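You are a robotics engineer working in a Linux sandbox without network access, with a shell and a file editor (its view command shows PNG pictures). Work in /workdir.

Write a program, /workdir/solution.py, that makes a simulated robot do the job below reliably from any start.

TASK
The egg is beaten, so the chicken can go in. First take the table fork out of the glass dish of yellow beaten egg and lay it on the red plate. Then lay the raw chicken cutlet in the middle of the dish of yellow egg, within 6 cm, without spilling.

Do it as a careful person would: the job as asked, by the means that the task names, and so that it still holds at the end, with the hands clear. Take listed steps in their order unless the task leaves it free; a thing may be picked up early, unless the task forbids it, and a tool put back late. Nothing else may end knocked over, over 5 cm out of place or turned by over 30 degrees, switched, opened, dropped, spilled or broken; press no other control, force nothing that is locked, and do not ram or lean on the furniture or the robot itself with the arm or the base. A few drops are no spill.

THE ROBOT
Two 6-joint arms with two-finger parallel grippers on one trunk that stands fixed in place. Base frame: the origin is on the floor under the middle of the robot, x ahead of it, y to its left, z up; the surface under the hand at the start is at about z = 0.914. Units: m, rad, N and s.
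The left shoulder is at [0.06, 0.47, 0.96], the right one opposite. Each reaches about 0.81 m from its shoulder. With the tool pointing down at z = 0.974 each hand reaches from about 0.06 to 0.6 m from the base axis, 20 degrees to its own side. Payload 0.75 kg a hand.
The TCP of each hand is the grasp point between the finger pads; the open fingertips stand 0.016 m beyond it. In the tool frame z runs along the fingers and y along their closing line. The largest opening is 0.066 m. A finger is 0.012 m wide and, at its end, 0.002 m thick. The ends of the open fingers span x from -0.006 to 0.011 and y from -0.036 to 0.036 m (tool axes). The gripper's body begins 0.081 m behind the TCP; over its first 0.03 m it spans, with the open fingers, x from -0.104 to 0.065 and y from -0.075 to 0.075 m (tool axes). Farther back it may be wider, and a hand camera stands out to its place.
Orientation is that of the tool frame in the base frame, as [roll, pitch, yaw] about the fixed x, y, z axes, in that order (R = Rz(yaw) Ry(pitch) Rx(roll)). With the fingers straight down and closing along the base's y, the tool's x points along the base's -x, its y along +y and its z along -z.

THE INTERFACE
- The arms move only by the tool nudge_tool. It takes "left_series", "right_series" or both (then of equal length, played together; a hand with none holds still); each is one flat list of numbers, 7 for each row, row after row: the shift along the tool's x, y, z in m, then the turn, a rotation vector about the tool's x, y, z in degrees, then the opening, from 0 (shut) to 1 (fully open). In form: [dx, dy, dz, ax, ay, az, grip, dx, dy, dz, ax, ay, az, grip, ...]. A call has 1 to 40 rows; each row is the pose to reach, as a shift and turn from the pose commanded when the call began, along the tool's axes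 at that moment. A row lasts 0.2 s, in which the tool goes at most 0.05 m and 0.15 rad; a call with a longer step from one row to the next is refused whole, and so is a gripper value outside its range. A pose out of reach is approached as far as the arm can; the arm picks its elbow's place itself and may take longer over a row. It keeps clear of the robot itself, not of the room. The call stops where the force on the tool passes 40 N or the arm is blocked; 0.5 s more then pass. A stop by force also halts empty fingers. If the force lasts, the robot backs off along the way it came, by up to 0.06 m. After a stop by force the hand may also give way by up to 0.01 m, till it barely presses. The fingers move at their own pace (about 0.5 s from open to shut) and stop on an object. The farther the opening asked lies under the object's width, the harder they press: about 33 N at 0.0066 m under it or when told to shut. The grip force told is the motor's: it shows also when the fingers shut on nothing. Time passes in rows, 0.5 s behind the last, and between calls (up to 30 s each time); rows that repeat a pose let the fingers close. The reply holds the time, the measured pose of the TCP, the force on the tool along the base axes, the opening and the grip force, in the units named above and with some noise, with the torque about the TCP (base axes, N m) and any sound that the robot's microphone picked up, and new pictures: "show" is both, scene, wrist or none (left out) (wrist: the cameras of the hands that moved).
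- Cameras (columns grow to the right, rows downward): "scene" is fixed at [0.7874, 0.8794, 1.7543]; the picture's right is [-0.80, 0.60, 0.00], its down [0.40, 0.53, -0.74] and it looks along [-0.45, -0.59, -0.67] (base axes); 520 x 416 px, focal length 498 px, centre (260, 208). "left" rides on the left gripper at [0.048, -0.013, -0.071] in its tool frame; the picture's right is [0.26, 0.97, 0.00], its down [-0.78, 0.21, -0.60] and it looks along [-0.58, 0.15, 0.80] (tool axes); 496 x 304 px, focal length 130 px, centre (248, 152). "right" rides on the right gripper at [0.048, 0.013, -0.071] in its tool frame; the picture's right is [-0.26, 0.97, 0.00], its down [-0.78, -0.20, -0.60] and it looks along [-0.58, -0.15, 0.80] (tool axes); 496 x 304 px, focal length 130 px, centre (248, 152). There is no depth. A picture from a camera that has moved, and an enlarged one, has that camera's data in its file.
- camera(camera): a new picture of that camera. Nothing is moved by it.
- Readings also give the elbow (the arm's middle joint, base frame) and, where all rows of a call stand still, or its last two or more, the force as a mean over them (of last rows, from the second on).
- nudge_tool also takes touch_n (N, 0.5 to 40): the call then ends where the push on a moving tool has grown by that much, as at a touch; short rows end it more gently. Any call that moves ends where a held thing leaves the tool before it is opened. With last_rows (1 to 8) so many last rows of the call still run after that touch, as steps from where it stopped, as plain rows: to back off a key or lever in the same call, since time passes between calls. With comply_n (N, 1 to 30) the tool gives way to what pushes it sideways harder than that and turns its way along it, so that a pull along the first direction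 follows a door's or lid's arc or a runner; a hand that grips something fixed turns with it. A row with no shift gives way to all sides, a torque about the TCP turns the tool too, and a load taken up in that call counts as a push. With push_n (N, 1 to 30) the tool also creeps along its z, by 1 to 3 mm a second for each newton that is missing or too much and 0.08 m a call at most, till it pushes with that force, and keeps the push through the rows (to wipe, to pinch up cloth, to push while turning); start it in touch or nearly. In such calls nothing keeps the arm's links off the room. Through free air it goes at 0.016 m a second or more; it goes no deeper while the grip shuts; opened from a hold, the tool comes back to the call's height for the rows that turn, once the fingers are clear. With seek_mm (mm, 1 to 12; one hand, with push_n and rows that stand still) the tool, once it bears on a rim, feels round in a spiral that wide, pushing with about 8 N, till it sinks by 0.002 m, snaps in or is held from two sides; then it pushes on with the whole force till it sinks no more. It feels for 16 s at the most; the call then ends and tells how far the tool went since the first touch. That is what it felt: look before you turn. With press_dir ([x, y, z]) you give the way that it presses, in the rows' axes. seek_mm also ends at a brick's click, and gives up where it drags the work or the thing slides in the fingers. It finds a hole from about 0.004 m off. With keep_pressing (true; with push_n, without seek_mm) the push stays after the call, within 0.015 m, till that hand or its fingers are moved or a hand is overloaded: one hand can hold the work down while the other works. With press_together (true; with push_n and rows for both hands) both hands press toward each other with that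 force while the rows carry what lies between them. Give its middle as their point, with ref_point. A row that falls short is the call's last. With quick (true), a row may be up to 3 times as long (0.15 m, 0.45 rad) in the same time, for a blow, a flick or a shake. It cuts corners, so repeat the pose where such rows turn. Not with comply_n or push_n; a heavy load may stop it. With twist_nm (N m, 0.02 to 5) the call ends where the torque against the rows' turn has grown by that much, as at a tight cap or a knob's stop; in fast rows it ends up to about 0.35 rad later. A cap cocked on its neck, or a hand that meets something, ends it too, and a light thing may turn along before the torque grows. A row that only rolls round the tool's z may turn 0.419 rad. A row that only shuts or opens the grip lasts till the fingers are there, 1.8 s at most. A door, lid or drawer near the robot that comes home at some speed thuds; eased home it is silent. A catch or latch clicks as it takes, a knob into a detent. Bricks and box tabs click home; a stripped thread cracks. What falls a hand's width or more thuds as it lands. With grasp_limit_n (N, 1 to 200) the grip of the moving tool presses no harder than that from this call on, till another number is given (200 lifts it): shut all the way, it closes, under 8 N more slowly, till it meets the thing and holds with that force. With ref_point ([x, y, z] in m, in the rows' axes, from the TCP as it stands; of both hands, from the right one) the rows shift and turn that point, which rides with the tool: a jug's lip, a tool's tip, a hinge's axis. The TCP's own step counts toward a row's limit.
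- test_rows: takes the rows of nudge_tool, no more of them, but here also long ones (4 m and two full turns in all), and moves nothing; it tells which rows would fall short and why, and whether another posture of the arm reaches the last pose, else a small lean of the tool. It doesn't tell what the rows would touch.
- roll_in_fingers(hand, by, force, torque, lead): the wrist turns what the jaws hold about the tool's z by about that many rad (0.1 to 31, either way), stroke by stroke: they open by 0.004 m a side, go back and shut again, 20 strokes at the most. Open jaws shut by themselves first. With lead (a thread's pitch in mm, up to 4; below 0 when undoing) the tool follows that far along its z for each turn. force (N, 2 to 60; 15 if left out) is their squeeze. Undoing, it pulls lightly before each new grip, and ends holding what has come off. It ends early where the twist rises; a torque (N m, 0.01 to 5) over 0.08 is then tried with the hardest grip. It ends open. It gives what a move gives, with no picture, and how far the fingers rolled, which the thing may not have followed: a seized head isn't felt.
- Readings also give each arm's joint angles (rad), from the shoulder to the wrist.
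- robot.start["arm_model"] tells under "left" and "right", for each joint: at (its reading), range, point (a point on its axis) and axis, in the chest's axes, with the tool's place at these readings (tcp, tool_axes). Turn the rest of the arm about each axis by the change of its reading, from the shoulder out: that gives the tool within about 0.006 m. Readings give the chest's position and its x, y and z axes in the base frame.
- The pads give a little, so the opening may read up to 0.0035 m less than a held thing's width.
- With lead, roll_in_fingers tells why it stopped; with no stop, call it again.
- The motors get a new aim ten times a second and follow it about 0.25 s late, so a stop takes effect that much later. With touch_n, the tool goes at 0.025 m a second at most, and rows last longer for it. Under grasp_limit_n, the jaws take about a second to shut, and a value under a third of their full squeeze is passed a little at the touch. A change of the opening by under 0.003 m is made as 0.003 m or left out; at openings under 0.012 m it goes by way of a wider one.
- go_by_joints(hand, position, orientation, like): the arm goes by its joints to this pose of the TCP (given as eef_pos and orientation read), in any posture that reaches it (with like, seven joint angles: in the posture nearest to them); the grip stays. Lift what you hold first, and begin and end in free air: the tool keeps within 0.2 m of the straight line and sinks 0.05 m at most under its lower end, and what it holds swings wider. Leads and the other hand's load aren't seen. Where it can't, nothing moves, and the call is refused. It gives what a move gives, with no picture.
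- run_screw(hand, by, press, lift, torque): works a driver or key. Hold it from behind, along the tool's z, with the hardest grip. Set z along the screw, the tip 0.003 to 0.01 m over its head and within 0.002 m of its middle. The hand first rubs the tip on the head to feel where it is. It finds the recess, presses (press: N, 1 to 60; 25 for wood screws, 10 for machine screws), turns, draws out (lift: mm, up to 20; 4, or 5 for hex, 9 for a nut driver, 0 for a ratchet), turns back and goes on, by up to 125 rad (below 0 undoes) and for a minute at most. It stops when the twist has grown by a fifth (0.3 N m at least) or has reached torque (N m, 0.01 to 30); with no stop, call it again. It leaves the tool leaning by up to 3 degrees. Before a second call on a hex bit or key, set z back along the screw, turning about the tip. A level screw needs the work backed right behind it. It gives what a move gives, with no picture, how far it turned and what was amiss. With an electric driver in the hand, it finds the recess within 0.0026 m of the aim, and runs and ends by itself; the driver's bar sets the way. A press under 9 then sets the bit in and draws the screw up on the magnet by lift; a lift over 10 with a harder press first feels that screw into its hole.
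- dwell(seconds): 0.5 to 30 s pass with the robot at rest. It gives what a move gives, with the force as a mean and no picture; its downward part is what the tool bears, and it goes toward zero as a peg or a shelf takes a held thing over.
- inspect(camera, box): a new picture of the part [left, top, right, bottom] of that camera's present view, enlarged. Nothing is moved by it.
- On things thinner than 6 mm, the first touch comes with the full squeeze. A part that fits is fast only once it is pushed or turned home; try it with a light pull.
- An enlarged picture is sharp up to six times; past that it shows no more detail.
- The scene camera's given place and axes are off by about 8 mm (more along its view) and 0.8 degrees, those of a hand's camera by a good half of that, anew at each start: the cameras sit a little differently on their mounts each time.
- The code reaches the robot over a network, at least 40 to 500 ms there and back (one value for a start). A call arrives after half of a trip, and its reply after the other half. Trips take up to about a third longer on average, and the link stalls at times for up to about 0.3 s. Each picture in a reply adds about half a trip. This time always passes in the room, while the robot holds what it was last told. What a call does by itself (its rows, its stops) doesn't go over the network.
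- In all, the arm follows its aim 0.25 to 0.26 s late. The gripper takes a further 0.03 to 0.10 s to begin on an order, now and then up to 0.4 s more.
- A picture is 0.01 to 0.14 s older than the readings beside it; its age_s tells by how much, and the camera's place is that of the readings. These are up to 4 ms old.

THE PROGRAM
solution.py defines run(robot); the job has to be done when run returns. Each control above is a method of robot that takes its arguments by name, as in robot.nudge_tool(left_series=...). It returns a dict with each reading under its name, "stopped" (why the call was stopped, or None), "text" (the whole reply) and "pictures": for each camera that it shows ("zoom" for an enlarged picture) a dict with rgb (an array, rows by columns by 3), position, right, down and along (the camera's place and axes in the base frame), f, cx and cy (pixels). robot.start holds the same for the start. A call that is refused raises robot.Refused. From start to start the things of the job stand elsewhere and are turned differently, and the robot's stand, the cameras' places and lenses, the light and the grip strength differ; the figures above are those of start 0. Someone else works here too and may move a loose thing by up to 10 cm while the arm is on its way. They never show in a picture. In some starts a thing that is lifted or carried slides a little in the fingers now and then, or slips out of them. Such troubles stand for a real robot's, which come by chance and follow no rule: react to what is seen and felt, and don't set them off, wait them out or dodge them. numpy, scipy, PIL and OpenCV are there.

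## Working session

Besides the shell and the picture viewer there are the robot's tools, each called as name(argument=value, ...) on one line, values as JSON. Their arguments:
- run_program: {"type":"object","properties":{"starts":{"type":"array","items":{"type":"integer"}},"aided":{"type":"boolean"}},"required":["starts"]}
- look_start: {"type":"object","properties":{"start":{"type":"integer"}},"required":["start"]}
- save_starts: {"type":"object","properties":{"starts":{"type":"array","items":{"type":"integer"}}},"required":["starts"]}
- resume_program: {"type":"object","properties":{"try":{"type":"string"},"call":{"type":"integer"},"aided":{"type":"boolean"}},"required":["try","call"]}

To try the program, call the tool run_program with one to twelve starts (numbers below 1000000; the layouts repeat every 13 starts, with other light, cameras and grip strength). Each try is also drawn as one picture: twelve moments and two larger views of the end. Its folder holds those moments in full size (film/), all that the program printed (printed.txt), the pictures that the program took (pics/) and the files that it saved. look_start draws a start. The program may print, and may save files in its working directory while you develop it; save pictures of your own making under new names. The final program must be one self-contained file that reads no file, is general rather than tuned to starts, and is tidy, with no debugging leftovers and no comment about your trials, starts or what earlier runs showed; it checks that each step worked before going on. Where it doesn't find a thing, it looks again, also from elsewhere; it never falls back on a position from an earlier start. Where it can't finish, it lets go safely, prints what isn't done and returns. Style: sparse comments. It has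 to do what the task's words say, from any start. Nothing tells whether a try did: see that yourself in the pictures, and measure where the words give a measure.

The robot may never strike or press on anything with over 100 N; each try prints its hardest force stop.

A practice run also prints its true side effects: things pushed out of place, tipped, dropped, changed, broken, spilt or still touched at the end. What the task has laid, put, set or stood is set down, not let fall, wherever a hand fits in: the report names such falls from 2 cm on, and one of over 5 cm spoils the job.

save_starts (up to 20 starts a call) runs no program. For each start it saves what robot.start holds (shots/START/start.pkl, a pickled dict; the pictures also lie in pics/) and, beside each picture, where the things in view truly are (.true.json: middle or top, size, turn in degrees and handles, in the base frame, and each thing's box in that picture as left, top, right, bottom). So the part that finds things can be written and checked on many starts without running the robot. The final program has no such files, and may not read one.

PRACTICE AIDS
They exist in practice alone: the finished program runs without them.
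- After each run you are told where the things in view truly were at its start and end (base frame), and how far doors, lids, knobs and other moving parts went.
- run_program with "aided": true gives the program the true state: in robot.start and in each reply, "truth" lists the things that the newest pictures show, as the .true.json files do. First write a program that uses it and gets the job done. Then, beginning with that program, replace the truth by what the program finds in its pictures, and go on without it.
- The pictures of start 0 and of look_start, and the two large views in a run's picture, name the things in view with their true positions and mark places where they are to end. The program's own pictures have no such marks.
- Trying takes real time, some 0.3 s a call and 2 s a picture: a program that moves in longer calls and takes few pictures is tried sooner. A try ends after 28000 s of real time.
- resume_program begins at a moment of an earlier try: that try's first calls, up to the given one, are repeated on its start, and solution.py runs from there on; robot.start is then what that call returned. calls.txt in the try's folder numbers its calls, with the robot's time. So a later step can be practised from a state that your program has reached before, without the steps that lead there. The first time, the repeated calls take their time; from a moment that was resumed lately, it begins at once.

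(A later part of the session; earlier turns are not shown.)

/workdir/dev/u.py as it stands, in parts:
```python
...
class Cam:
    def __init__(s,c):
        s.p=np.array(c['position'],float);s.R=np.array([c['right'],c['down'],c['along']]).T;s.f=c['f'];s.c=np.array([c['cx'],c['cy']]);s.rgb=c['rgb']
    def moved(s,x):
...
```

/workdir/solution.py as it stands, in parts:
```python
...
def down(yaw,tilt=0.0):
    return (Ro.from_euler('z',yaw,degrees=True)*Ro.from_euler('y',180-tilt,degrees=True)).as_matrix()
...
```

View /workdir/view/a.png

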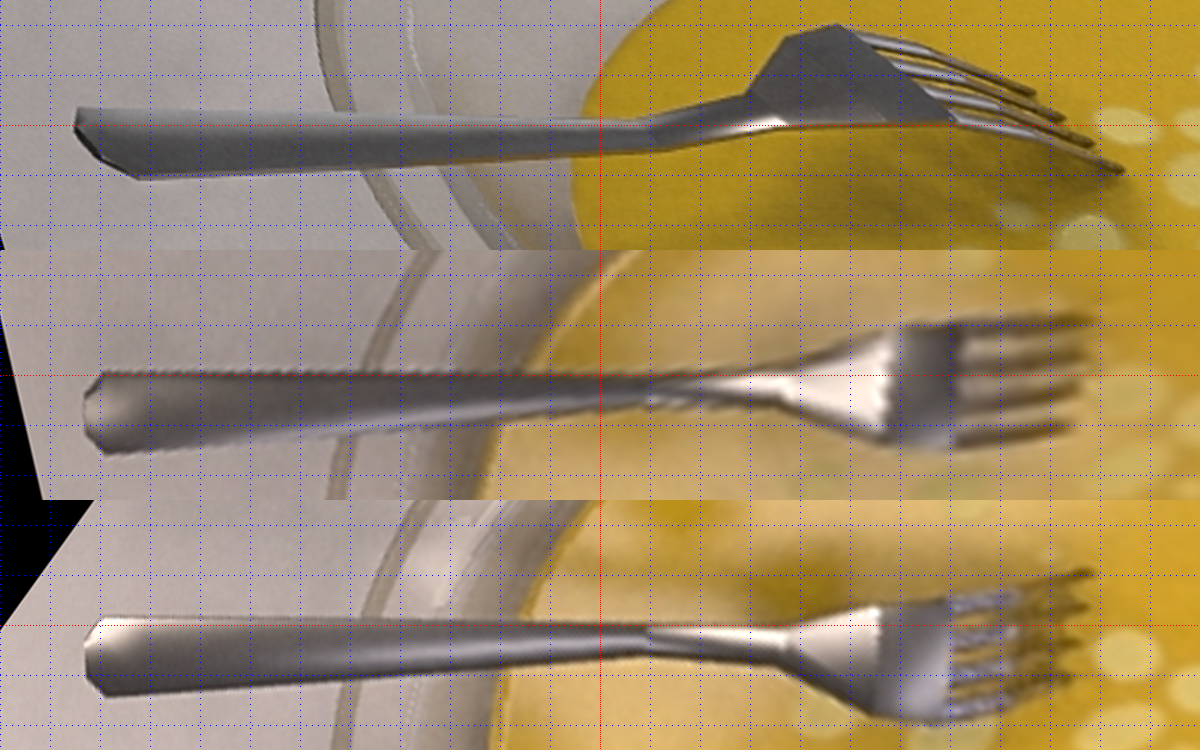

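```bash
cd /workdir; cat > dev/p1_base.py <<'E'
"""Lays the fork from the egg dish on the red plate, then lays the cutlet in the middle of the egg."""
import itertools
import math
from functools import cached_property

import cv2
import numpy as np
from scipy.optimize import least_squares
from scipy.spatial.transform import Rotation

TOP = 0.914
UP = np.array([0.0, 0.0, 1.0])
WORK_AREA = np.array([[0.2, -0.42], [0.72, 0.58]])

# Round things: the circle that is seen (radius, height) and the upper surface by radius.
EGG = (0.1055, 0.9275)
PLATE = (0.09, 0.942)
DISH_SHAPE = ([0, 0.097, 0.126, 0.138, 0.1385], [0.919, 0.919, 0.965, 0.965, TOP])
PLATE_SHAPE = ([0, 0.052, 0.062, 0.09, 0.0905], [0.9205, 0.9205, 0.933, 0.943, TOP])
DISH_TOP = 0.966

# The fork, x from the handle to the tines and z out of its back: x, half width, z.
FORK = np.array([[-0.101, 0.004, -0.005], [-0.097, 0.008, -0.005], [0.010, 0.0032, -0.003],
                 [0.035, 0.0035, 0.002], [0.053, 0.0108, 0.007], [0.066, 0.0122, 0.007],
                 [0.080, 0.0118, 0.003], [0.100, 0.0108, -0.005]])

FINGER_TIP = 0.016
FULL_OPENING = 0.066


class Trouble(Exception):
    """A step did not work out; the job looks again and retries."""


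def turn(vector):
    return Rotation.from_rotvec(vector).as_matrix()


def angle_between(a, b):
    return Rotation.from_matrix(a @ b.T).magnitude()


def wrap(angle):
    return (angle + math.pi) % (2 * math.pi) - math.pi


def bearing(vector):
    return math.atan2(vector[1], vector[0])


def level(angle):
    return np.array([math.cos(angle), math.sin(angle), 0.0])


def at(point, z):
    return np.array([point[0], point[1], z])


def apart(a, b):
    return math.hypot(a[0] - b[0], a[1] - b[1])


def facing(yaw, lean=0.0):
    """Tool axes with the fingers down and leaning toward yaw; the hand camera looks that way too."""
    return turn(yaw * UP) @ turn([0, math.pi - lean, 0])


def ring(centre, radius, z, count=120):
    a = np.linspace(0, 2 * math.pi, count, endpoint=False)
    return np.stack([centre[0] + radius * np.cos(a), centre[1] + radius * np.sin(a), np.full(count, z)], 1)


E
cat > dev/p2_vision.py <<'E'
def blur(image, sigma):
    return cv2.GaussianBlur(image, (0, 0), sigma)


def sample(image, uv, outside=0.0):
    """Bilinear values of an image at pixels of shape (rows, columns, 2)."""
    uv = np.clip(uv, -99, 9999).astype(np.float32)
    return cv2.remap(image, uv, None, cv2.INTER_LINEAR, borderValue=(outside,) * 4)


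class View:
    """A picture with its camera; `hidden` marks where the own hand is in the way."""

    def __init__(self, picture):
        self.rgb = np.asarray(picture["rgb"])
        self.place = np.array(picture["position"], float)
        self.axes = np.array([picture["right"], picture["down"], picture["along"]], float).T
        self.f = picture["f"]
        self.middle = np.array([picture["cx"], picture["cy"]]) - 0.5
        self.hidden = np.zeros(self.rgb.shape[:2], np.float32)
        self.edge_maps = {}

    def project(self, points):
        q = (np.asarray(points) - self.place) @ self.axes
        return q[..., :2] / np.maximum(q[..., 2:], 1e-3) * self.f + self.middle

    def on_plane(self, uv, z):
        q = (np.asarray(uv, float) - self.middle) / self.f
        ray = q @ self.axes[:, :2].T + self.axes[:, 2]
        return self.place + ray * (z - self.place[2]) / np.minimum(ray[..., 2:], -1e-3)

    def pixels_per_metre(self, point):
        return self.f / max((point - self.place) @ self.axes[:, 2], 0.03)

    def sees(self, points):
        uv = self.project(points).reshape(1, -1, 2)
        return sample(self.hidden, uv, 1.0)[0] < 0.5

    @cached_property
    def colours(self):
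        """Logarithms of red, green and blue, balanced on the pale counter."""
        log = np.log(blur(self.rgb.astype(np.float32), 0.7) + 12)
        tint = np.stack([log[..., 0] - log[..., 1], log[..., 2] - log[..., 1]], -1)
        pale = (np.abs(tint).max(-1) < 0.3) & (log[..., 1] > 4.5) & (self.rgb.max(-1) < 254)
        if pale.sum() > 200:
            log -= np.median(log[pale] - log[pale][:, 1:2], 0)
        return log

    @cached_property
    def red(self):
        r, g, b = cv2.split(self.colours)
        return np.clip(r - np.maximum(g, b) - np.maximum(g - b, 0), 0, 0.5) / 0.5

    @cached_property
    def yellow(self):
        r, g, b = cv2.split(self.colours)
        return np.clip(np.minimum(r, g) - b - np.maximum(r - g - 0.2, 0), 0, 0.6) / 0.6

    @cached_property
    def thin_edges(self):
        """Thinned edges as doubled-angle vectors, strong and faint ones weighing alike."""
        image = blur(self.rgb.astype(np.float32), 0.9)
        gx = cv2.Sobel(image, cv2.CV_32F, 1, 0) / 8
        gy = cv2.Sobel(image, cv2.CV_32F, 0, 1) / 8
        a, b = (gx * gx - gy * gy).mean(-1), (2 * gx * gy).mean(-1)
        power = np.hypot(a, b) + 1e-9
        angle = np.arctan2(b, a) / 2
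        step = np.stack([np.cos(angle), np.sin(angle)], -1)
        here = np.indices(power.shape)[::-1].transpose(1, 2, 0)
        crest = (power >= sample(power, here + step)) & (power >= sample(power, here - step))
        noise = max(14 * float(np.median(power)), 2.0)
        weight = crest * power / (power ** 2 + noise ** 2)
        return np.stack([a * weight, b * weight], -1).astype(np.float32)

    def edges(self, sigma):
        sigma = round(max(sigma, 0.8), 1)
        if sigma not in self.edge_maps:
            self.edge_maps[sigma] = blur(self.thin_edges, sigma) * sigma * 2.5
        return self.edge_maps[sigma]

    def from_above(self, image, corner, shape, z, cell, outside=0.0):
        cells = np.indices(shape).transpose(1, 2, 0) * cell + corner
        return sample(image, self.project(np.dstack([cells, np.full(shape, z)])), outside)


def blobs(mask, corner, cell):
    """Outlines in metres of the patches of a map from above."""
    found = cv2.findContours(mask.astype(np.uint8), cv2.RETR_EXTERNAL, cv2.CHAIN_APPROX_NONE)[0]
    return [(c[:, 0, ::-1] * cell + corner).astype(np.float32) for c in found if len(c) > 20]


def spot_disc(view, colour, disc):
    """Rough centre of the disc of that colour, or None."""
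    radius, z = disc
    cell, corner = 0.004, WORK_AREA[0] - 0.16
    shape = tuple(((WORK_AREA[1] + 0.16 - corner) / cell).astype(int))
    fill = np.minimum(view.from_above(colour, corner, shape, z, cell) * 1.6, 1)
    reach = np.hypot(*(np.indices((71, 71)) - 35)) * cell
    inner, outer = reach < radius, (reach > radius + 0.004) & (reach < radius + 0.025)
    match = cv2.filter2D(fill, -1, (inner / inner.sum() - outer / outer.sum()).astype(np.float32))[35:-35, 35:-35]
    if match.max() < 0.4:
        return None
    return (np.array(np.unravel_index(match.argmax(), match.shape)) + 35) * cell + corner


def rim_pixels(view, colour, centre, disc, width):
    """Where the colour ends near the disc's outline: pixels, outward normals and which of them count."""
    radius, z = disc
    radii = radius + np.linspace(-width, width, 61)
    spokes = view.project(np.stack([ring(centre, r, z) for r in radii], 1))
    values, clear = sample(colour, spokes), sample(view.hidden, spokes, 1.0) < 0.5
    span = int(np.clip(0.0025 / width * 30, 2, 12))
    drop = np.zeros_like(values)
    drop[:, span:-span] = (values[:, :-2 * span] - values[:, 2 * span:]) * clear[:, :-2 * span] * clear[:, 2 * span:]
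    weights = np.clip(drop - 0.8 * drop.max(1, keepdims=True), 0, None) + 1e-9
    weights *= np.abs(np.arange(61) - drop.argmax(1)[:, None]) <= 2 * span
    pixels = (spokes * weights[..., None]).sum(1) / weights.sum(1)[:, None]
    along = np.roll(spokes[:, 30], 1, 0) - np.roll(spokes[:, 30], -1, 0)
    normals = along[:, ::-1] * [1, -1] / (np.linalg.norm(along, axis=1)[:, None] + 1e-9)
    return pixels, normals, drop.max(1) > 0.25


def fit_disc(view, colour, centre, disc, pivot, slack):
    """Fits a level circle of known size. Gives its centre and the camera's tilt about the pivot and rise."""
    place, axes = view.place, view.axes

    def shift(x):
        tilt = turn([x[2], x[3], 0])
        view.place, view.axes = pivot + tilt @ (place - pivot) + x[4] * UP, tilt @ axes

    def misfit(x):
        shift(x)
        off = ((view.project(ring(x[:2], *disc)) - pixels) * normals).sum(1)
        return off[good] / view.pixels_per_metre(at(x[:2], disc[1])) / 0.001

    x, close = np.array([centre[0], centre[1], 0, 0, 0]), 0
    for width in (0.035, 0.02, 0.01, 0.006):
        shift(x)
        pixels, normals, good = rim_pixels(view, colour, x[:2], disc, width)
        if good.sum() < 30:
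            close = 0
            break
        x = least_squares(lambda y: np.r_[misfit(y), 2 * y[2:] / slack], x, loss="cauchy",
                          f_scale=width / 0.005, x_scale=0.01).x
        close = (np.abs(misfit(x)) < 1.5).sum()
    view.place, view.axes = place, axes
    return (x[:2], turn([x[2], x[3], 0]), x[4]) if close >= 42 else None


def fork_line(x, side=0.0):
    x = np.asarray(x, float)
    return np.stack([x, side * np.interp(x, FORK[:, 0], FORK[:, 1]), np.interp(x, FORK[:, 0], FORK[:, 2])], -1)


def fork_outline(step):
    """Points on the fork's outline, and points just beside them along it."""
    x = np.r_[np.arange(-0.093, 0.032, step), np.arange(0.038, 0.09, step * 0.6)]
    end = np.array([[-0.101, 0, -0.005], [-0.099, 0.006, -0.005], [-0.099, -0.006, -0.005]])
    beside_end = end + np.array([[0, 1, 0], [0.7, 0.7, 0], [0.7, -0.7, 0]]) * 0.001
    return (np.vstack([fork_line(x, 1), fork_line(x, -1), end]),
            np.vstack([fork_line(x + 0.001, 1), fork_line(x + 0.001, -1), beside_end]))


def fork_axes(poses):
    """A fork pose is x, y, z, yaw, pitch (tines down) and roll."""
    return Rotation.from_euler("ZYX", np.asarray(poses)[..., 3:]).as_matrix()


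def on_fork(poses, points):
    return np.asarray(poses)[..., None, :3] + points @ np.swapaxes(fork_axes(poses), -1, -2)


def fork_match(view, poses, tolerance, step=0.005):
    """How well the picture's edges follow the fork's outline at each pose, about 0 to 1."""
    points, beside = fork_outline(step)
    count = len(points)
    spine = fork_line([-0.09, -0.07, -0.05, -0.03, -0.01, 0.045, 0.055, 0.062])
    uv = view.project(on_fork(poses, np.vstack([points, beside, spine]))).astype(np.float32)
    way = uv[:, count:2 * count] - uv[:, :count]
    tx, ty = way[..., 0], way[..., 1]
    field = sample(view.edges(tolerance * view.pixels_per_metre(poses[:, :3].mean(0))), uv[:, :count])
    fit = -(field[..., 0] * (tx * tx - ty * ty) + field[..., 1] * 2 * tx * ty) / (tx * tx + ty * ty + 1e-9)
    hidden = sample(view.hidden, uv[:, :count], 1.0)
    fit = np.clip(fit, -0.2, 1) * (1 - hidden) + 0.25 * hidden
    coloured = sample(np.maximum(view.red, view.yellow), uv[:, 2 * count:]) > 0.9
    return fit.mean(1) - 0.25 * coloured.mean(1)


def ground(points, dish, plate):
    height = np.full(points.shape[:-1], TOP)
    for centre, shape in ((dish, DISH_SHAPE), (plate, PLATE_SHAPE)):
        reach = np.hypot(points[..., 0] - centre[0], points[..., 1] - centre[1])
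        height = np.maximum(height, np.interp(reach, *shape))
    return height


def at_rest(poses, dish, plate):
    """The poses with the height and pitch at which the fork lies on what is under it."""
    poses = np.array(poses, float, ndmin=2)
    x = np.linspace(-0.1, 0.1, 26)
    under = fork_line(x)[:, 2] * np.cos(poses[:, 5:]) - 0.0017
    way = np.stack([np.cos(poses[:, 3]), np.sin(poses[:, 3])], -1)[:, None]
    rows, slope = np.arange(len(poses)), np.zeros(len(poses))
    for _ in range(2):
        along = x / np.hypot(1, slope)[:, None]
        need = ground(poses[:, None, :2] + along[..., None] * way, dish, plate) - under
        for _ in range(3):
            excess = need + slope[:, None] * along
            back, front = excess[:, :12].argmax(1), excess[:, 13:].argmax(1) + 13
            slope = (need[rows, back] - need[rows, front]) / (along[rows, front] - along[rows, back])
    poses[:, 2] = need[rows, back] + slope * along[rows, back]
    poses[:, 4] = np.arctan(slope)
    return poses


def climb(starts, spread, score, rounds, tries=60):
    """Random local search from each start; the spread narrows round by round."""
    rng = np.random.default_rng(0)
    best = np.array(starts, float, ndmin=2)
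    for k in range(rounds):
        steps = rng.normal(size=(len(best), tries, best.shape[1])) * spread * 0.75 ** k
        steps *= rng.random(steps.shape) < 0.7
        steps[:, 0] = 0
        trial = best[:, None] + steps
        values = score(trial.reshape(-1, best.shape[1])).reshape(len(best), tries)
        best = trial[np.arange(len(best)), values.argmax(1)]
    return best, values.max(1)


def refine_fork(view, pose, slack):
    """The best matching pose within about `slack` (six numbers) of the given one, and its match."""
    slack = np.asarray(slack, float)
    best = np.tile(pose, (6, 1))
    for tolerance, share in ((0.002, 1.0), (0.0007, 0.4)):
        def score(poses):
            return fork_match(view, poses, tolerance) - 0.012 * (((poses - pose) / slack) ** 2).sum(1)
        best, values = climb(best, slack * share, score, 8, 100)
    best = best[values.argmax()]
    return best, float(fork_match(view, best[None], 0.0007)[0])


def search_fork(view, centre, radius, dish, plate):
    """The best resting pose of the fork with its middle within the radius, and its match."""
    along, across = np.meshgrid(np.arange(-radius, radius, 0.014), np.arange(-radius, radius, 0.004))
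    inside = np.hypot(along, across) < radius
    grid = np.stack([along[inside], across[inside]], 1)
    seeds = []
    for yaw in np.radians(np.arange(0, 360, 3)):
        poses = np.zeros((len(grid), 6))
        poses[:, :2], poses[:, 3] = grid @ turn(yaw * UP)[:2, :2].T + centre[:2], yaw
        poses = at_rest(poses, dish, plate)
        values = fork_match(view, poses, 0.0022, 0.014)
        seeds += [(values[k], poses[k]) for k in np.argsort(-values)[:3]]
    seeds = np.array([pose for _, pose in sorted(seeds, key=lambda seed: -seed[0])[:40]])
    seeds = np.vstack([seeds, seeds + [0, 0, 0, 0, 0, math.pi]])
    best, values = climb(seeds, np.array([0.005, 0.005, 0, 0.035, 0, 0]),
                         lambda poses: fork_match(view, at_rest(poses, dish, plate), 0.0014, 0.008), 6, 40)
    slack = [0.004, 0.004, 0.002, 0.03, 0.02, 0.15]
    fits = [refine_fork(view, pose, slack) for pose in at_rest(best[np.argsort(-values)[:4]], dish, plate)]
    return max(fits, key=lambda fit: fit[1])


def finger_outline(opening):
    """Points on the fingertips' silhouettes in the tool frame, points beside them, and the side of the dark."""
    points, beside, sides = [], [], []
    for sign in (-1, 1):
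        y = sign * (opening / 2 + 0.001)
        corners = np.array([[0.0105, y + sign * 0.008, -0.003], [0.006, y + sign * 0.0006, 0.017],
                            [0.006, y, 0.017], [-0.0045, y, 0.017], [-0.0077, y, -0.003]])
        for k in (0, 2, 3):
            share = np.linspace(0.12, 0.88, 7)[:, None]
            points.append(corners[k] + share * (corners[k + 1] - corners[k]))
            beside.append(corners[k] + (share + 0.02) * (corners[k + 1] - corners[k]))
            sides += [sign] * 7
    return np.vstack(points), np.vstack(beside), np.array(sides)


def fit_mount(view, tcp, axes, opening):
    """How far the hand camera sits from its stated place (tool axes), judged by the dark fingertips."""
    points, beside, sides = finger_outline(opening)
    light = blur(np.log(view.rgb.max(-1).astype(np.float32) + 10), 0.8)
    spread = np.array([0.005, 0.004, 0.007])

    def contrast(shifts, gap):
        uv = view.project(tcp + (points - shifts[:, None]) @ axes.T)
        way = view.project(tcp + (beside - shifts[:, None]) @ axes.T) - uv
        out = way[..., ::-1] * [-1, 1] / np.linalg.norm(way, axis=-1, keepdims=True) * sides[:, None] * gap
        return np.clip(sample(light, uv + out) - sample(light, uv - out), -0.2, 0.9).mean(1)

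    best = np.random.default_rng(0).normal(size=(12, 3)) * spread
    for gap, share in ((0.03, 1.0), (0.012, 0.3), (0.004, 0.1)):
        best, values = climb(best, spread * share, lambda shifts: contrast(shifts, gap * view.f), 6)
    best = best[values.argmax()]
    return best, float(contrast(best[None], 0.012 * view.f)[0])


def hand_mask(view, tcp, axes, opening):
    mask = np.zeros(view.rgb.shape[:2], np.uint8)
    sections = [(0.018, -0.005, 0.007, 0.003), (-0.015, -0.010, 0.014, 0.014), (-0.045, -0.016, 0.02, 0.035),
                (-0.06, -0.05, 0.012, 0.06)]
    for sign in (-1, 1):
        for pair in zip(sections, sections[1:]):
            corners = np.array([[x, sign * (opening / 2 + y), z] for z, x0, x1, thick in pair
                                for x in (x0, x1) for y in (0, thick)])
            uv = np.clip(view.project(tcp + corners @ axes.T), -5000, 5000)
            cv2.fillConvexPoly(mask, cv2.convexHull(uv.round().astype(np.int32)), 1)
    size = int(view.f / 60) * 2 + 1
    return cv2.dilate(mask, np.ones((size, size), np.uint8)).astype(np.float32)


def find_cutlet(view, near, radius, dish, plate, z=TOP + 0.006):
    """Outline of the cutlet from above, within the radius of a point, or None."""
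    cell, corner = 0.001, np.asarray(near[:2]) - radius - 0.06
    shape = (int(2 * (radius + 0.06) / cell),) * 2
    r, g, b = cv2.split(view.from_above(view.colours, corner, shape, z, cell))
    hidden = view.from_above(view.hidden, corner, shape, z, cell, 1.0) > 0.5
    points = np.dstack([np.indices(shape).transpose(1, 2, 0) * cell + corner, np.full(shape, z)])

    def covered_by(centre, disc, margin):
        seen = view.on_plane(view.project(points), disc[1])
        return np.hypot(seen[..., 0] - centre[0], seen[..., 1] - centre[1]) < disc[0] + margin

    over_egg = covered_by(dish, EGG, 0.014)
    meat = np.where(over_egg, r - g > 0.3 + 0.3 * np.maximum(g - b, 0), (r - g > 0.12) & (r - b > 0.16))
    meat &= ~hidden & ~covered_by(plate, PLATE, 0.004) & (r > 3.9)
    disc = cv2.getStructuringElement(cv2.MORPH_ELLIPSE, (7, 7))
    meat = cv2.morphologyEx(cv2.morphologyEx(meat.astype(np.uint8), cv2.MORPH_CLOSE, disc), cv2.MORPH_OPEN, disc)
    found = []
    for outline in blobs(meat, corner, cell):
        area, longest = cv2.contourArea(outline), 2 * cv2.minEnclosingCircle(outline)[1]
        if 0.0012 < area < 0.008 and longest < 0.13 and apart(middle_of(outline), near) < radius:
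            found.append((abs(math.log(area / 0.004)) + 0.5 * apart(middle_of(outline), near) / radius, outline))
    return min(found, key=lambda item: item[0])[1].astype(float) if found else None


def middle_of(outline):
    moments = cv2.moments(np.asarray(outline, np.float32) * 1000)
    return np.array([moments["m10"], moments["m01"]]) / moments["m00"] / 1000


E
cat > /tmp/a.py <<'E'
import sys,time;sys.path.insert(0,'dev')
from u import *
exec(open('dev/p1_base.py').read()+open('dev/p2_vision.py').read())
ims=[]
for s in [0,1,2,3,4,5,6,7,9,10,11,12]:
    d=pickle.load(open(f'shots/{s}/start.pkl','rb'))
    T={o['name']:o for o in json.load(open(f'shots/{s}/pics/000_scene.true.json'))['things']}
    v=View(d['pictures']['scene']);t0=time.time()
    D=spot_disc(v,v.yellow,EGG);P=spot_disc(v,v.red,PLATE)
    D=fit_disc(v,v.yellow,D,EGG,v.place,[.01,.01,.008])[0];P=fit_disc(v,v.red,P,PLATE,v.place,[.01,.01,.008])[0]
    c=find_cutlet(v,WORK_AREA.mean(0),.45,D,P);t1=time.time()
    f,m=search_fork(v,D,.12,D,P)
    tf=T['table fork']
    print(s,D-T['egg pie dish']['centre'][:2],P-T['red side plate']['centre'][:2],None if c is None else middle_of(c)-T['chicken cutlet']['centre'][:2],f[:3]-tf['centre'],np.degrees([wrap(f[3]-np.radians(tf['yaw'])),f[4],f[5]]).round(),round(m,2),round(t1-t0,1),round(time.time()-t1,1))
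    o=[]
    for h in ['left','right']:
        w=View(d['pictures'][h]);R=Ro.from_euler('xyz',d[h+'_orientation']).as_matrix(); p=np.array(d[h+'_eef_pos'])
        sh,q=fit_mount(w,p,R,.066);o+=[(sh*1000).round(1),round(q,2)]
        w.place=w.place+R@sh;mk=hand_mask(w,p,R,.066);im=w.rgb.copy();im[...,1]=np.where(mk>0,im[...,1]//2+100,im[...,1])
        if s in(1,6,10):ims.append(im)
    print('     ',*o)
cv2.imwrite('view/a.png',grid(ims,3))
E
python3 /tmp/a.py
```

```text
0 [0.0027 0.0023] [0.0065 0.016 ] [0.0008 0.004 ] [ 0.0005  0.0008 -0.0059] [ 2. 19.  9.] 0.62 0.4 1.3
      [ 2.1 -6.4 -5.9] 0.8 [-0.9 -4.  -6.5] 0.89
1 [ 0.0012 -0.0191] [ 0.0002 -0.0215] [-0.0152  0.0057] [-0.0154  0.0231  0.0034] [-2. 21.  1.] 0.54 0.3 1.2
      [ 6.7  5.3 -9.5] 0.88 [ 4.9  4.3 -1.3] 0.9
2 [-0.0001  0.0007] [0.0093 0.0133] [ 0.007  -0.0027] [ 0.0068 -0.0042 -0.0018] [ 2. 21. 16.] 0.54 0.4 1.2
      [-6.   0.   2.2] 0.84 [ 2.1 -3.4 -3.9] 0.89
3 [ 0.0065 -0.0033] [ 0.0063 -0.0003] [-0.0205  0.0011] [-0.0197  0.0107  0.0024] [-2. 23. -2.] 0.65 0.3 1.3
      [  6.6  -1.4 -10.1] 0.85 [-3.7 -2.2  1.6] 0.9
4 [-0.0056 -0.0145] [ 0.0002 -0.0143] [-0.0001 -0.024 ] [-0.0108 -0.019  -0.0045] [-0. 18. 12.] 0.73 0.4 1.3
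      [2.7 5.6 0.9] 0.82 [-1.6 -1.8  3.9] 0.88
5 [-0.0185  0.0032] [ 0.0018 -0.0157] [ 0.0045 -0.0192] [-0.2084  0.0281  0.0024] [88.  1. -8.] 0.58 0.3 1.3
      [-1.5  0.5  3. ] 0.84 [ 2.   4.  -0.6] 0.87
6 [-0.0107 -0.0071] [-0.0054 -0.0001] [-0.0015  0.004 ] [-0.0126  0.0007 -0.0035] [ 0. 19.  1.] 0.69 0.3 1.3
      [-8.9  2.2  5.8] 0.89 [3.6 0.5 3.1] 0.87
7 [ 0.0026 -0.0011] [ 0.0024 -0.013 ] [-0.0009 -0.0006] [-0.0076  0.0084 -0.0025] [ 2. 20.  7.] 0.69 0.3 1.3
      [ 2.   0.3 -6.3] 0.9 [-0.2  2.   5.7] 0.86
9 [0.0052 0.0104] [0.0078 0.0132] [-0.0057  0.0093] [-0.0091  0.0148 -0.0023] [ 3. 20. -5.] 0.69 0.3 1.3
      [-4.3  2.2 -2.2] 0.89 [ 0.6 -1.3 -5.7] 0.88
10 [-0.0008  0.0038] [0.0067 0.0023] [0.0159 0.0033] [-0.2061 -0.0177  0.0027] [-120.    4.    8.] 0.58 0.3 1.3
      [-9.3 -4.3  1.5] 0.86 [-6.  -3.3  5.7] 0.9
11 [0.0047 0.0001] [0.0156 0.0025] [-0.0011 -0.0059] [-0.007  -0.0053 -0.0081] [-0. 19.  7.] 0.59 0.4 1.2
      [-2.   2.9 -4.5] 0.88 [-9.  -2.  -2.5] 0.9
12 [-0.0026  0.0016] [0.0094 0.0102] [ 0.0001 -0.001 ] [-0.0077  0.0001 -0.0061] [ 1. 19. -0.] 0.67 0.3 1.2
      [ 0.1 -0.8  4.3] 0.89 [-3.3 -0.2 -3. ] 0.9
```

View /workdir/view/a.png

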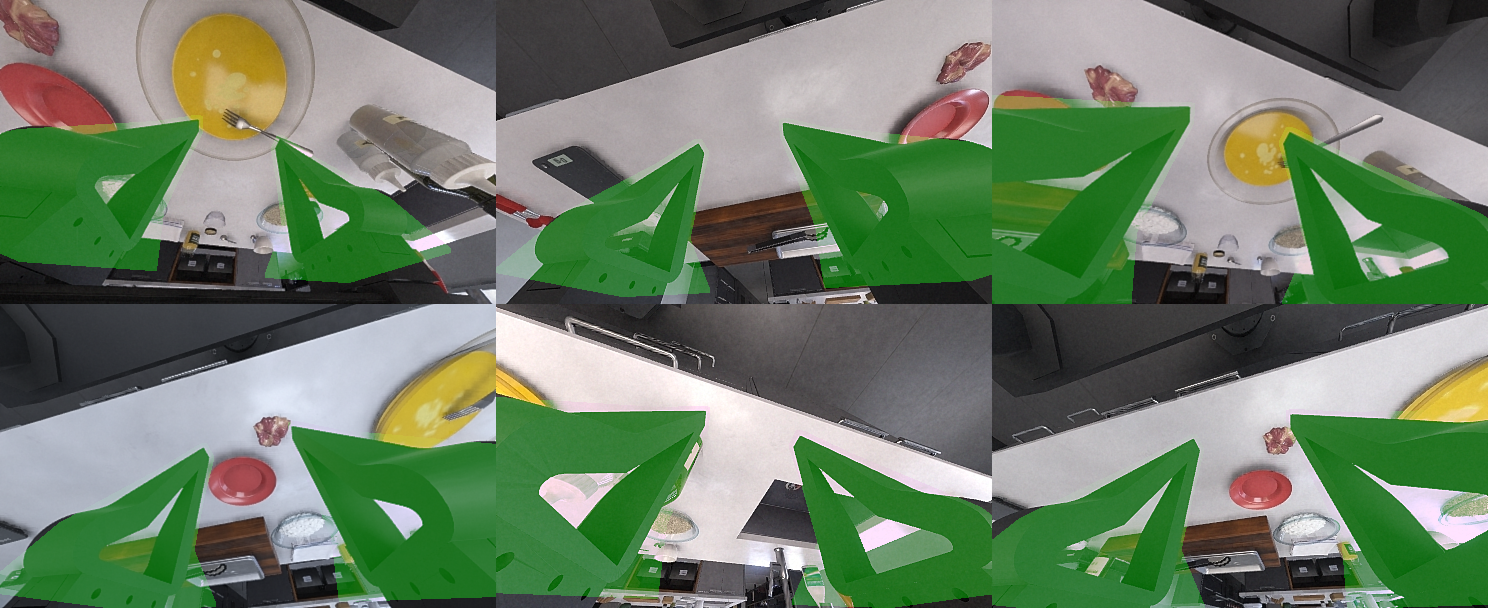

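```bash
cd /workdir; cat > dev/p3_arm.py <<'E'
def split_turn(axes):
    """Tool axes as a yaw and a lean from pointing straight down."""
    off = axes @ facing(0).T
    _, _, z, w = Rotation.from_matrix(off).as_quat()
    yaw = 2 * math.atan2(z, w)
    return yaw, Rotation.from_matrix(turn(-yaw * UP) @ off).as_rotvec()


def zoom_box(view, points):
    """A box of the view that holds the points, in the picture's proportions."""
    size = np.array(view.rgb.shape[1::-1], float)
    uv = np.clip(view.project(points), 0, size)
    low, high = uv.min(0), uv.max(0)
    extent = size * np.clip(((high - low) / size).max() + 0.04, 0.18, 1)
    corner = np.clip((low + high - extent) / 2, 0, size - extent)
    return [int(v) for v in np.r_[corner, corner + extent]]


class Arm:
    """One arm. Poses are the readings, corrected by what its camera has shown of their error."""

    REACH = 0.572

    def __init__(self, robot, readings, side):
        self.robot, self.readings, self.side = robot, readings, side
        model = readings["arm_model"][side]
        points = np.array(model["point"])
        self.shoulder = points[1] + readings["chest position"]
        self.upper = np.linalg.norm(points[3] - points[1])
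        self.fore = np.linalg.norm(points[5] - points[3])
        self.hand = np.linalg.norm(model["tcp"] - points[5])
        self.grip = 1.0
        self.tilt, self.rise, self.levelled = np.eye(3), 0.0, False
        self.first_view = View(readings["pictures"][side])
        self.camera_place = self.axes.T @ (self.first_view.place - self.tcp)
        self.camera_axes = self.axes.T @ self.first_view.axes
        self.mount, self.mount_match = fit_mount(self.first_view, self.tcp, self.axes, self.opening)
        self.mount_match = min(self.mount_match, 0.6)

    @property
    def tcp(self):
        return np.array(self.readings[self.side + "_eef_pos"]) + self.rise * UP

    @property
    def axes(self):
        return self.tilt @ Rotation.from_euler("xyz", self.readings[self.side + "_orientation"]).as_matrix()

    @property
    def opening(self):
        return self.readings[self.side + "_opening"]

    def posture(self, tcp, axes):
        """Distance of the wrist from the shoulder, forearm roll, wrist bend and wrist roll."""
        wrist = tcp - self.hand * axes[:, 2] - self.shoulder
        reach, out = np.linalg.norm(wrist), level(bearing(wrist))
        drop = math.acos(min((reach ** 2 + self.fore ** 2 - self.upper ** 2) / (2 * reach * self.fore), 1))
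        slope = math.asin(wrist[2] / reach) - drop
        forearm = out * math.cos(slope) + UP * math.sin(slope)
        side = np.array([-out[1], out[0], 0])
        above = UP * math.cos(slope) - out * math.sin(slope)
        x, y, z = forearm @ axes
        return (reach, math.atan2(side @ axes[:, 2], -above @ axes[:, 2]), math.acos(np.clip(z, -1, 1)),
                math.atan2(y, -x))

    def strain(self, tcp, axes):
        """Zero for an easy pose, more toward the arm's limits and infinite past them."""
        reach, forearm, bend, roll = self.posture(tcp, axes)
        shares = [(reach - 0.5) / (self.REACH - 0.5), (0.3 - reach) / 0.08, (abs(forearm) - 0.8) / 0.9,
                  (0.8 - bend) / 0.45, (bend - 1.85) / 0.22, (abs(roll) - 2.4) / 0.45]
        return math.inf if max(shares) > 1 else sum(max(share, 0) ** 2 for share in shares)

    def route(self, tcp, axes, pivot, pace):
        """Poses that take the pivot (tool axes) straight there, turning the way the wrist allows."""
        (yaw0, lean0), (yaw1, lean1) = split_turn(self.axes), split_turn(axes)
        start, end = self.tcp + self.axes @ pivot, tcp + axes @ pivot
        short = wrap(yaw1 - yaw0)
        for swing in (short, short - math.copysign(2 * math.pi, short)):
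            rotation = abs(swing) + np.linalg.norm(lean1 - lean0)
            travel = np.linalg.norm(end - start) + rotation * np.linalg.norm(pivot)
            count = math.ceil(max(travel / pace, rotation / min(pace * 4, 0.135), 0.1) * 1.25 + 0.4)
            ramp = np.minimum(np.minimum(np.arange(count), np.arange(count)[::-1]) + 1, max(count / 5, 1))
            poses = []
            for share in np.cumsum(ramp) / ramp.sum():
                now = turn((yaw0 + share * swing) * UP) @ turn(lean0 + share * (lean1 - lean0)) @ facing(0)
                poses.append((start + share * (end - start) - now @ pivot, now))
            postures = np.array([self.posture(*pose) for pose in [(self.tcp, self.axes)] + poses])
            if np.abs(np.diff(postures[:, 3])).max() < 1:
                return [(self.within_reach(*pose), pose[1]) for pose in poses]
        raise Trouble("the wrist cannot turn that way")

    def within_reach(self, tcp, axes):
        wrist = tcp - self.hand * axes[:, 2] - self.shoulder
        spare = math.sqrt((self.REACH + 0.012) ** 2 - wrist[2] ** 2) - math.hypot(*wrist[:2])
        return tcp + level(bearing(wrist)) * min(spare, 0)

    def play(self, poses, **options):
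        for first in range(0, len(poses), 40):
            tcp, axes = poses[first - 1] if first else (self.tcp, self.axes)
            read = self.tilt.T @ axes
            rows = [np.r_[read.T @ (p - tcp), Rotation.from_matrix(axes.T @ a).as_rotvec(degrees=True), self.grip]
                    for p, a in poses[first:first + 40]]
            series = {self.side + "_series": [float(v) for v in np.ravel(rows)]}
            reply = self.robot.nudge_tool(show="none", **series, **options)
            self.readings.update(reply)
            if reply["stopped"]:
                raise Trouble(f"the {self.side} arm was stopped: {reply['stopped']}")

    def move(self, tcp, axes=None, pace=0.04, within=0.008, pivot=(0, 0, 0)):
        """Goes there, then makes up for what the soft joints have left over."""
        axes = self.axes if axes is None else axes
        tcp = self.within_reach(np.asarray(tcp, float), axes)
        for _ in range(4):
            self.play(self.route(tcp, axes, np.asarray(pivot, float), pace))
            if np.linalg.norm(self.tcp - tcp) < within and angle_between(self.axes, axes) < 0.03 + 3 * within:
                break

    def set_grip(self, width, force=None, rows=1):
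        self.grip = width / FULL_OPENING
        self.play([(self.tcp, self.axes)] * rows, **({"grasp_limit_n": force} if force else {}))

    def mounted(self, view):
        """Puts the view's camera where it truly is, and gives the tool's pose for it."""
        axes = view.axes @ self.camera_axes.T
        tcp = view.place - axes @ self.camera_place + self.rise * UP
        axes = self.tilt @ axes
        view.place, view.axes = tcp + axes @ (self.camera_place + self.mount), axes @ self.camera_axes
        return tcp, axes

    def look(self, points):
        """An enlarged view of the points from the hand's camera."""
        whole = self.first_view
        whole.place, whole.axes = self.tcp + self.axes @ self.camera_place, self.axes @ self.camera_axes
        tips = self.tcp + np.array([[x, y, 0.01] for x in (-0.02, 0.02) for y in (-0.05, 0.05)]) @ self.axes.T
        box = zoom_box(whole, np.vstack([points, tips]))
        view = View(self.robot.inspect(camera=self.side, box=box)["pictures"]["zoom"])
        tcp, axes = self.mounted(view)
        if self.mount_match < 0.8 and self.opening > 0.06:
            view.place = view.place - axes @ self.mount
            mount, match = fit_mount(view, tcp, axes, self.opening)
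            if match > self.mount_match:
                self.mount, self.mount_match = mount, match
            view.place = view.place + axes @ self.mount
        view.hidden = hand_mask(view, tcp, axes, self.opening)
        view.tcp = tcp
        return view

    def level_on(self, view, colour, centre, disc):
        """Finds the disc in the view and learns from it how the hand truly stands. Gives its centre or None."""
        slack = np.array([0.025, 0.025, 0.004] if self.levelled else [0.06, 0.06, 0.008])
        fit = fit_disc(view, colour, centre, disc, view.tcp, slack)
        if fit is None:
            return None
        centre, tilt, rise = fit
        if angle_between(tilt @ self.tilt, np.eye(3)) > 0.2 or abs(self.rise + rise) > 0.03:
            return None
        self.tilt, self.rise, self.levelled = tilt @ self.tilt, self.rise + rise, True
        view.place, view.axes = view.tcp + tilt @ (view.place - view.tcp) + rise * UP, tilt @ view.axes
        view.tcp = view.tcp + rise * UP
        return centre


E
cat > dev/hooks.py <<'E'


# ---- development hooks ----
import pickle as _pk
np.set_printoptions(precision=4, suppress=True, linewidth=200)
_LOG = []
_TRUTH = {}
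class _Spy:
    def __init__(s, r):
        s.r = r; s.start = r.start; s.Refused = r.Refused; s.n = 0; s.note(r.start)
    def note(s, d):
        t = d.get('truth')
        if t:
            for o in (t if isinstance(t, list) else t['things']): _TRUTH[o['name'].split()[-1] if 'corn' not in o['name'] and 'crumb' not in o['name'] else 'x'] = o
    def __getattr__(s, name):
        def f(**k):
            d = getattr(s.r, name)(**k); s.n += 1; s.note(d)
            _LOG.append((s.n, name, k, {a: b for a, b in d.items() if a != 'text'}))
            if name == 'nudge_tool' and (_VERBOSE or d['stopped']):
                h = 'left' if 'left_series' in k else 'right'
                print(f'  [{s.n}]', h[0], len(k[h + '_series']) // 7, d[h + '_eef_pos'], d[h + '_force'], d[h + '_opening'], d[h + '_grasp_force'], d['stopped'] or '', [l for l in d['text'].split('\n') if 'sound' in l or 'heard' in l] or '')
            return d
        return f
_VERBOSE = False
_run = run
def run(robot):
    try: _run(_Spy(robot))
    finally: _pk.dump(_LOG, open('log.pkl', 'wb'))
E
cat > dev/exp1.py <<'E'
def run(robot):
    global _VERBOSE;_VERBOSE=True
    rd=dict(robot.start)
    L,R=Arm(robot,rd,'left'),Arm(robot,rd,'right')
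    v=View(rd['pictures']['scene'])
    D=spot_disc(v,v.yellow,EGG);P=spot_disc(v,v.red,PLATE)
    C=middle_of(find_cutlet(v,WORK_AREA.mean(0),.45,D,P))
    R.move([.25,-.45,1.15],facing(0),within=.05)
    L.move(at(D,1.13)+[.03,0,0],facing(0))
    w=L.look(ring(D,.17,.93));D=L.level_on(w,w.yellow,D,EGG);print(D,_TRUTH['dish']['centre'],np.degrees(Rotation.from_matrix(L.tilt).as_rotvec()),L.rise,L.mount,L.mount_match)
    for yaw,off,lean,force,zt in EXP:
        ax=turn(np.cross(level(bearing(at(C,0)-L.shoulder)),UP)*math.radians(lean))@facing(math.radians(yaw))
        L.move(at(C,.93)-ax[:,2]*.08,ax)
        w=L.look(ring(C,.07,.92));o=find_cutlet(w,C,.08,D,P);C=middle_of(o);print('cutlet',C,_TRUTH['cutlet'])
        u=level(math.radians(yaw));vv=np.cross(UP,u);a=(o-C)@u[:2];b=(o-C)@vv[:2];m=abs(a-off)<.007
        print('chord',b[m].min(),b[m].max())
        g=at(C,TOP+zt)+u*off+vv*(b[m].min()+b[m].max())/2-ax[:,2]*FINGER_TIP
        L.move(g+[0,0,.04],ax,within=.003)
        L.move(g+[0,0,.02],ax,within=.002,pace=.01)
        L.move(g,ax,within=.02,pace=.006);print('goal',g,L.tcp)
        def snap():
            L.look(ring(L.tcp,.06,L.tcp[2]-.01));robot.inspect(camera='scene',box=zoom_box(v,ring(L.tcp,.08,L.tcp[2])));print(_TRUTH['cutlet'])
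        snap()
        L.set_grip(0,force,8);snap()
        L.move(g+[0,0,.07],ax,pace=.012);snap()
        L.move(g+[0,0,.005],ax,pace=.012,within=.02)
        L.set_grip(FULL_OPENING,rows=4)
        L.move(g+[0,0,.07],ax,pace=.02);snap()
EXP=[(0,.018,8,5,.002),(-45,0,8,5,.002),(-90,0,8,5,.002)]
E
cat dev/p1_base.py dev/p2_vision.py dev/p3_arm.py dev/exp1.py dev/hooks.py > solution.py
```

```text
(no output)
```

run_program(starts=[7], aided=true)

```text
start 7: the program crashed; ended at 25 s after 18 calls; force stops 0; side effects: none; picture: runs/004_start7/film.png
truly, at the start (base frame, m): table fork middle [0.354, 0.284, 0.963], turned 49.0 degrees; red side plate middle [0.539, -0.006, 0.928], turned 97.0 degrees; chicken cutlet middle [0.357, 0.05, 0.921]; egg pie dish middle [0.442, 0.319, 0.94], turned 83.0 degrees; nozzle cap middle [0.395, 0.66, 1.041], turned -80.0 degrees; oil squeeze bottle middle [0.336, 0.652, 1.0], turned -80.0 degrees; vinegar squeeze bottle middle [0.395, 0.66, 0.972], turned -80.0 degrees; cayenne jar lid middle [0.559, 0.616, 1.014], turned -38.0 degrees; cayenne pepper jar middle [0.559, 0.616, 0.966], turned -38.0 degrees; lid middle [0.354, 0.726, 1.109], turned -90.0 degrees; olive oil bottle middle [0.354, 0.726, 1.015], turned -90.0 degrees
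truly, at the end (base frame, m): table fork middle [0.354, 0.284, 0.963], turned 49.0 degrees; red side plate middle [0.539, -0.006, 0.928], turned 97.0 degrees; chicken cutlet middle [0.352, 0.043, 0.921]; egg pie dish middle [0.442, 0.319, 0.94], turned 83.0 degrees; cornstarch pie dish middle [0.781, 0.106, 0.936], turned -90.0 degrees
6, 0.3279, 1.1297] [-22.6, 7.1, -16.5] 0.066 0.1  
[0.4471 0.3199] [0.442, 0.319, 0.94] [-2.4032 -2.2012  0.    ] 0.0010219156657942862 [ 0.0021  0.0002 -0.0069] 0.8999319672584534
  [4] l 11 [0.3544, 0.0617, 1.0075] [-11.1, 17.0, -5.5] 0.066 0.1  
cutlet [0.3651 0.0533] {'name': 'chicken cutlet', 'centre': [0.357, 0.05, 0.921], 'corners': [[0.378, 0.015, 0.919], [0.392, 0.059, 0.92], [0.341, 0.083, 0.919], [0.34, 0.017, 0.921]], 'top_z': 0.932}
chord -0.030830791087051806 0.03116921162495953
  [6] l 2 [0.3791, 0.0557, 0.9734] [-14.3, 19.5, -4.8] 0.066 0.0  
  [7] l 1 [0.3821, 0.0554, 0.9705] [-15.4, 17.6, -5.4] 0.066 0.0  
  [8] l 3 [0.3852, 0.0516, 0.9547] [3.1, -4.8, 7.6] 0.066 0.1  
  [9] l 2 [0.3833, 0.0559, 0.9471] [5.5, -6.3, 5.9] 0.066 0.1  
  [10] l 1 [0.3819, 0.0562, 0.9463] [1.7, -1.5, 1.8] 0.066 0.1  
  [11] l 1 [0.3809, 0.0568, 0.9481] [-11.6, 16.4, -6.0] 0.066 0.0  
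  [12] l 5 [0.383, 0.0518, 0.9411] [4.8, -5.4, 7.5] 0.066 0.1  
goal [0.3818 0.0553 0.9318] [0.383  0.0518 0.9421]
{'name': 'chicken cutlet', 'centre': [0.357, 0.05, 0.921], 'corners': [[0.378, 0.015, 0.919], [0.392, 0.059, 0.92], [0.341, 0.083, 0.919], [0.34, 0.017, 0.921]], 'top_z': 0.932}
  [15] l 8 [0.3827, 0.0517, 0.937] [2.9, -3.5, 5.4] 0.0184 3.3  
{'name': 'chicken cutlet', 'centre': [0.353, 0.042, 0.921], 'corners': [[0.391, 0.05, 0.92], [0.342, 0.076, 0.919], [0.32, 0.024, 0.919], [0.37, 0.008, 0.924]], 'top_z': 0.932}
  [18] l 8 [0.3801, 0.0551, 0.9556] [1.5, -2.7, 1.5] 0.0 25.5 stopped in row 4 (left hand): the held thing left the tool; the commanded pose is now the measured one 
Traceback (most recent call last):
  File "solution.py", line 629, in run
    try: _run(_Spy(robot))
         ~~~~^^^^^^^^^^^^^
  File "solution.py", line 598, in run
    L.move(g+[0,0,.07],ax,pace=.012);snap()
    ~~~~~~^^^^^^^^^^^^^^^^^^^^^^^^^^
  File "solution.py", line 525, in move
    self.play(self.route(tcp, axes, np.asarray(pivot, float), pace))
    ~~~~~~~~~^^^^^^^^^^^^^^^^^^^^^^^^^^^^^^^^^^^^^^^^^^^^^^^^^^^^^^^
  File "solution.py", line 518, in play
    raise Trouble(f"the {self.side} arm was stopped: {reply['stopped']}")
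<run_path>.Trouble: the left arm was stopped: stopped in row 4 (left hand): the held thing left the tool; the commanded pose is now the measured one
```

```bash
cd /workdir; cat > dev/show.py <<'E'
import sys;sys.path.insert(0,'dev')
from u import *
import glob
run=glob.glob(f'runs/{int(sys.argv[1]):03d}_*')[0]
n=int(sys.argv[2]);sc=float(sys.argv[3]);sel=[int(a) for a in sys.argv[4:]]
L=pickle.load(open(run+'/log.pkl','rb'));ims=[]
for k,name,a,d in L:
    if sel and not(k in sel or (sel[0]<0 and -sel[0]<=k<=(sel[1] if len(sel)>1 else 9999))): continue
    for c,p in (d.get('pictures') or {}).items():
        im=cv2.resize(p['rgb'],None,fx=sc,fy=sc,interpolation=cv2.INTER_AREA);cv2.putText(im,f"{k} {a.get('camera','')}",(3,14),0,.5,(0,255,0),1);ims.append(im)
cv2.imwrite('view/a.png',grid(ims,n))
E
python3 dev/show.py 4 3 0.9
```

```text
(no output)
```

View /workdir/view/a.png

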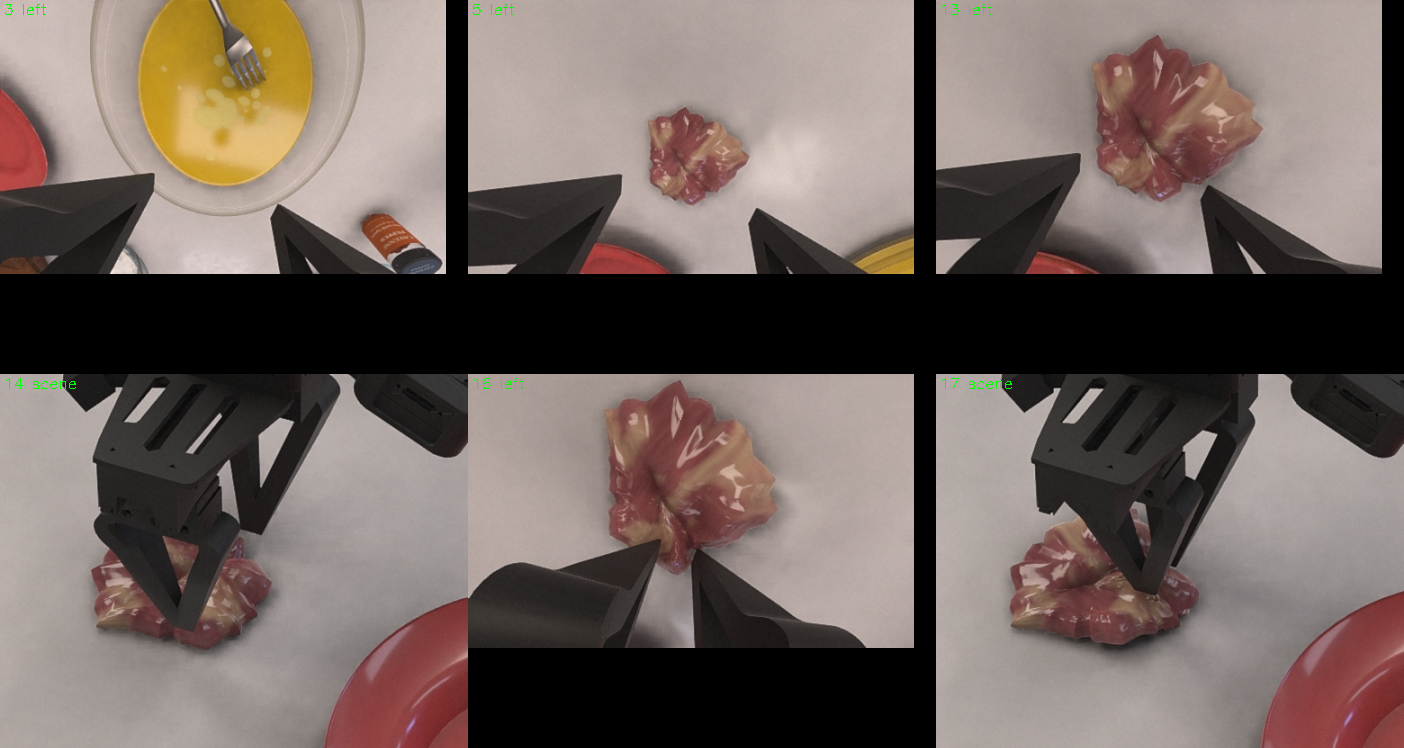

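```bash
cd /workdir; cat > dev/exp2.py <<'E'
def run(robot):
    rd=dict(robot.start);rng=np.random.default_rng(1)
    out=[]
    A={h:Arm(robot,rd,h) for h in ('left','right')}
    cmd={h:(a.tcp,a.axes) for h,a in A.items()}
    def go(T,wait=0):
        n=1
        for h,(p,R) in T.items():
            n=max(n,math.ceil(np.linalg.norm(p-cmd[h][0])/.03),math.ceil(angle_between(R,cmd[h][1])/.12))
        k={}
        for h,(p,R) in T.items():
            p0,R0=cmd[h];dp=R0.T@(p-p0);rv=Rotation.from_matrix(R0.T@R).as_rotvec(degrees=True)
            k[h+'_series']=[float(x) for i in list(range(1,n+1))+[n]*wait for x in np.r_[dp*i/n,rv*i/n,1]];cmd[h]=(p,R)
        d=robot.nudge_tool(**k);rd.update(d);out.append((dict(cmd),{a:b for a,b in d.items() if a not in('pictures','text')},wait))
    go({h:(cmd[h][0]+[0,0,.1],cmd[h][1]) for h in A})
    for r,z,lean in [(.3,1.15,0),(.42,1.1,0),(.5,1.06,10),(.6,1.06,25),(.67,1.06,42),(.68,1.06,42)]:
        T={}
        for h,sg in(('left',-1),('right',1)):
            yaw=sg*.4;T[h]=(at(A[h].shoulder+level(yaw)*r,z),facing(yaw,math.radians(lean)))
        go(T);go(T,5);go(T,15)
        for i in range(9):
            s=[.02,.005,.01][i%3]
            go({h:(T[h][0]+rng.uniform(-s,s,3)*[.5,1,1],turn(rng.uniform(-3*s,3*s,3))@T[h][1]) for h in T})
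    _pk.dump((robot.start['arm_model'],out),open('fr.pkl','wb'))
E
cat dev/p1_base.py dev/p2_vision.py dev/p3_arm.py dev/exp2.py dev/hooks.py > solution.py
```

```text
(no output)
```

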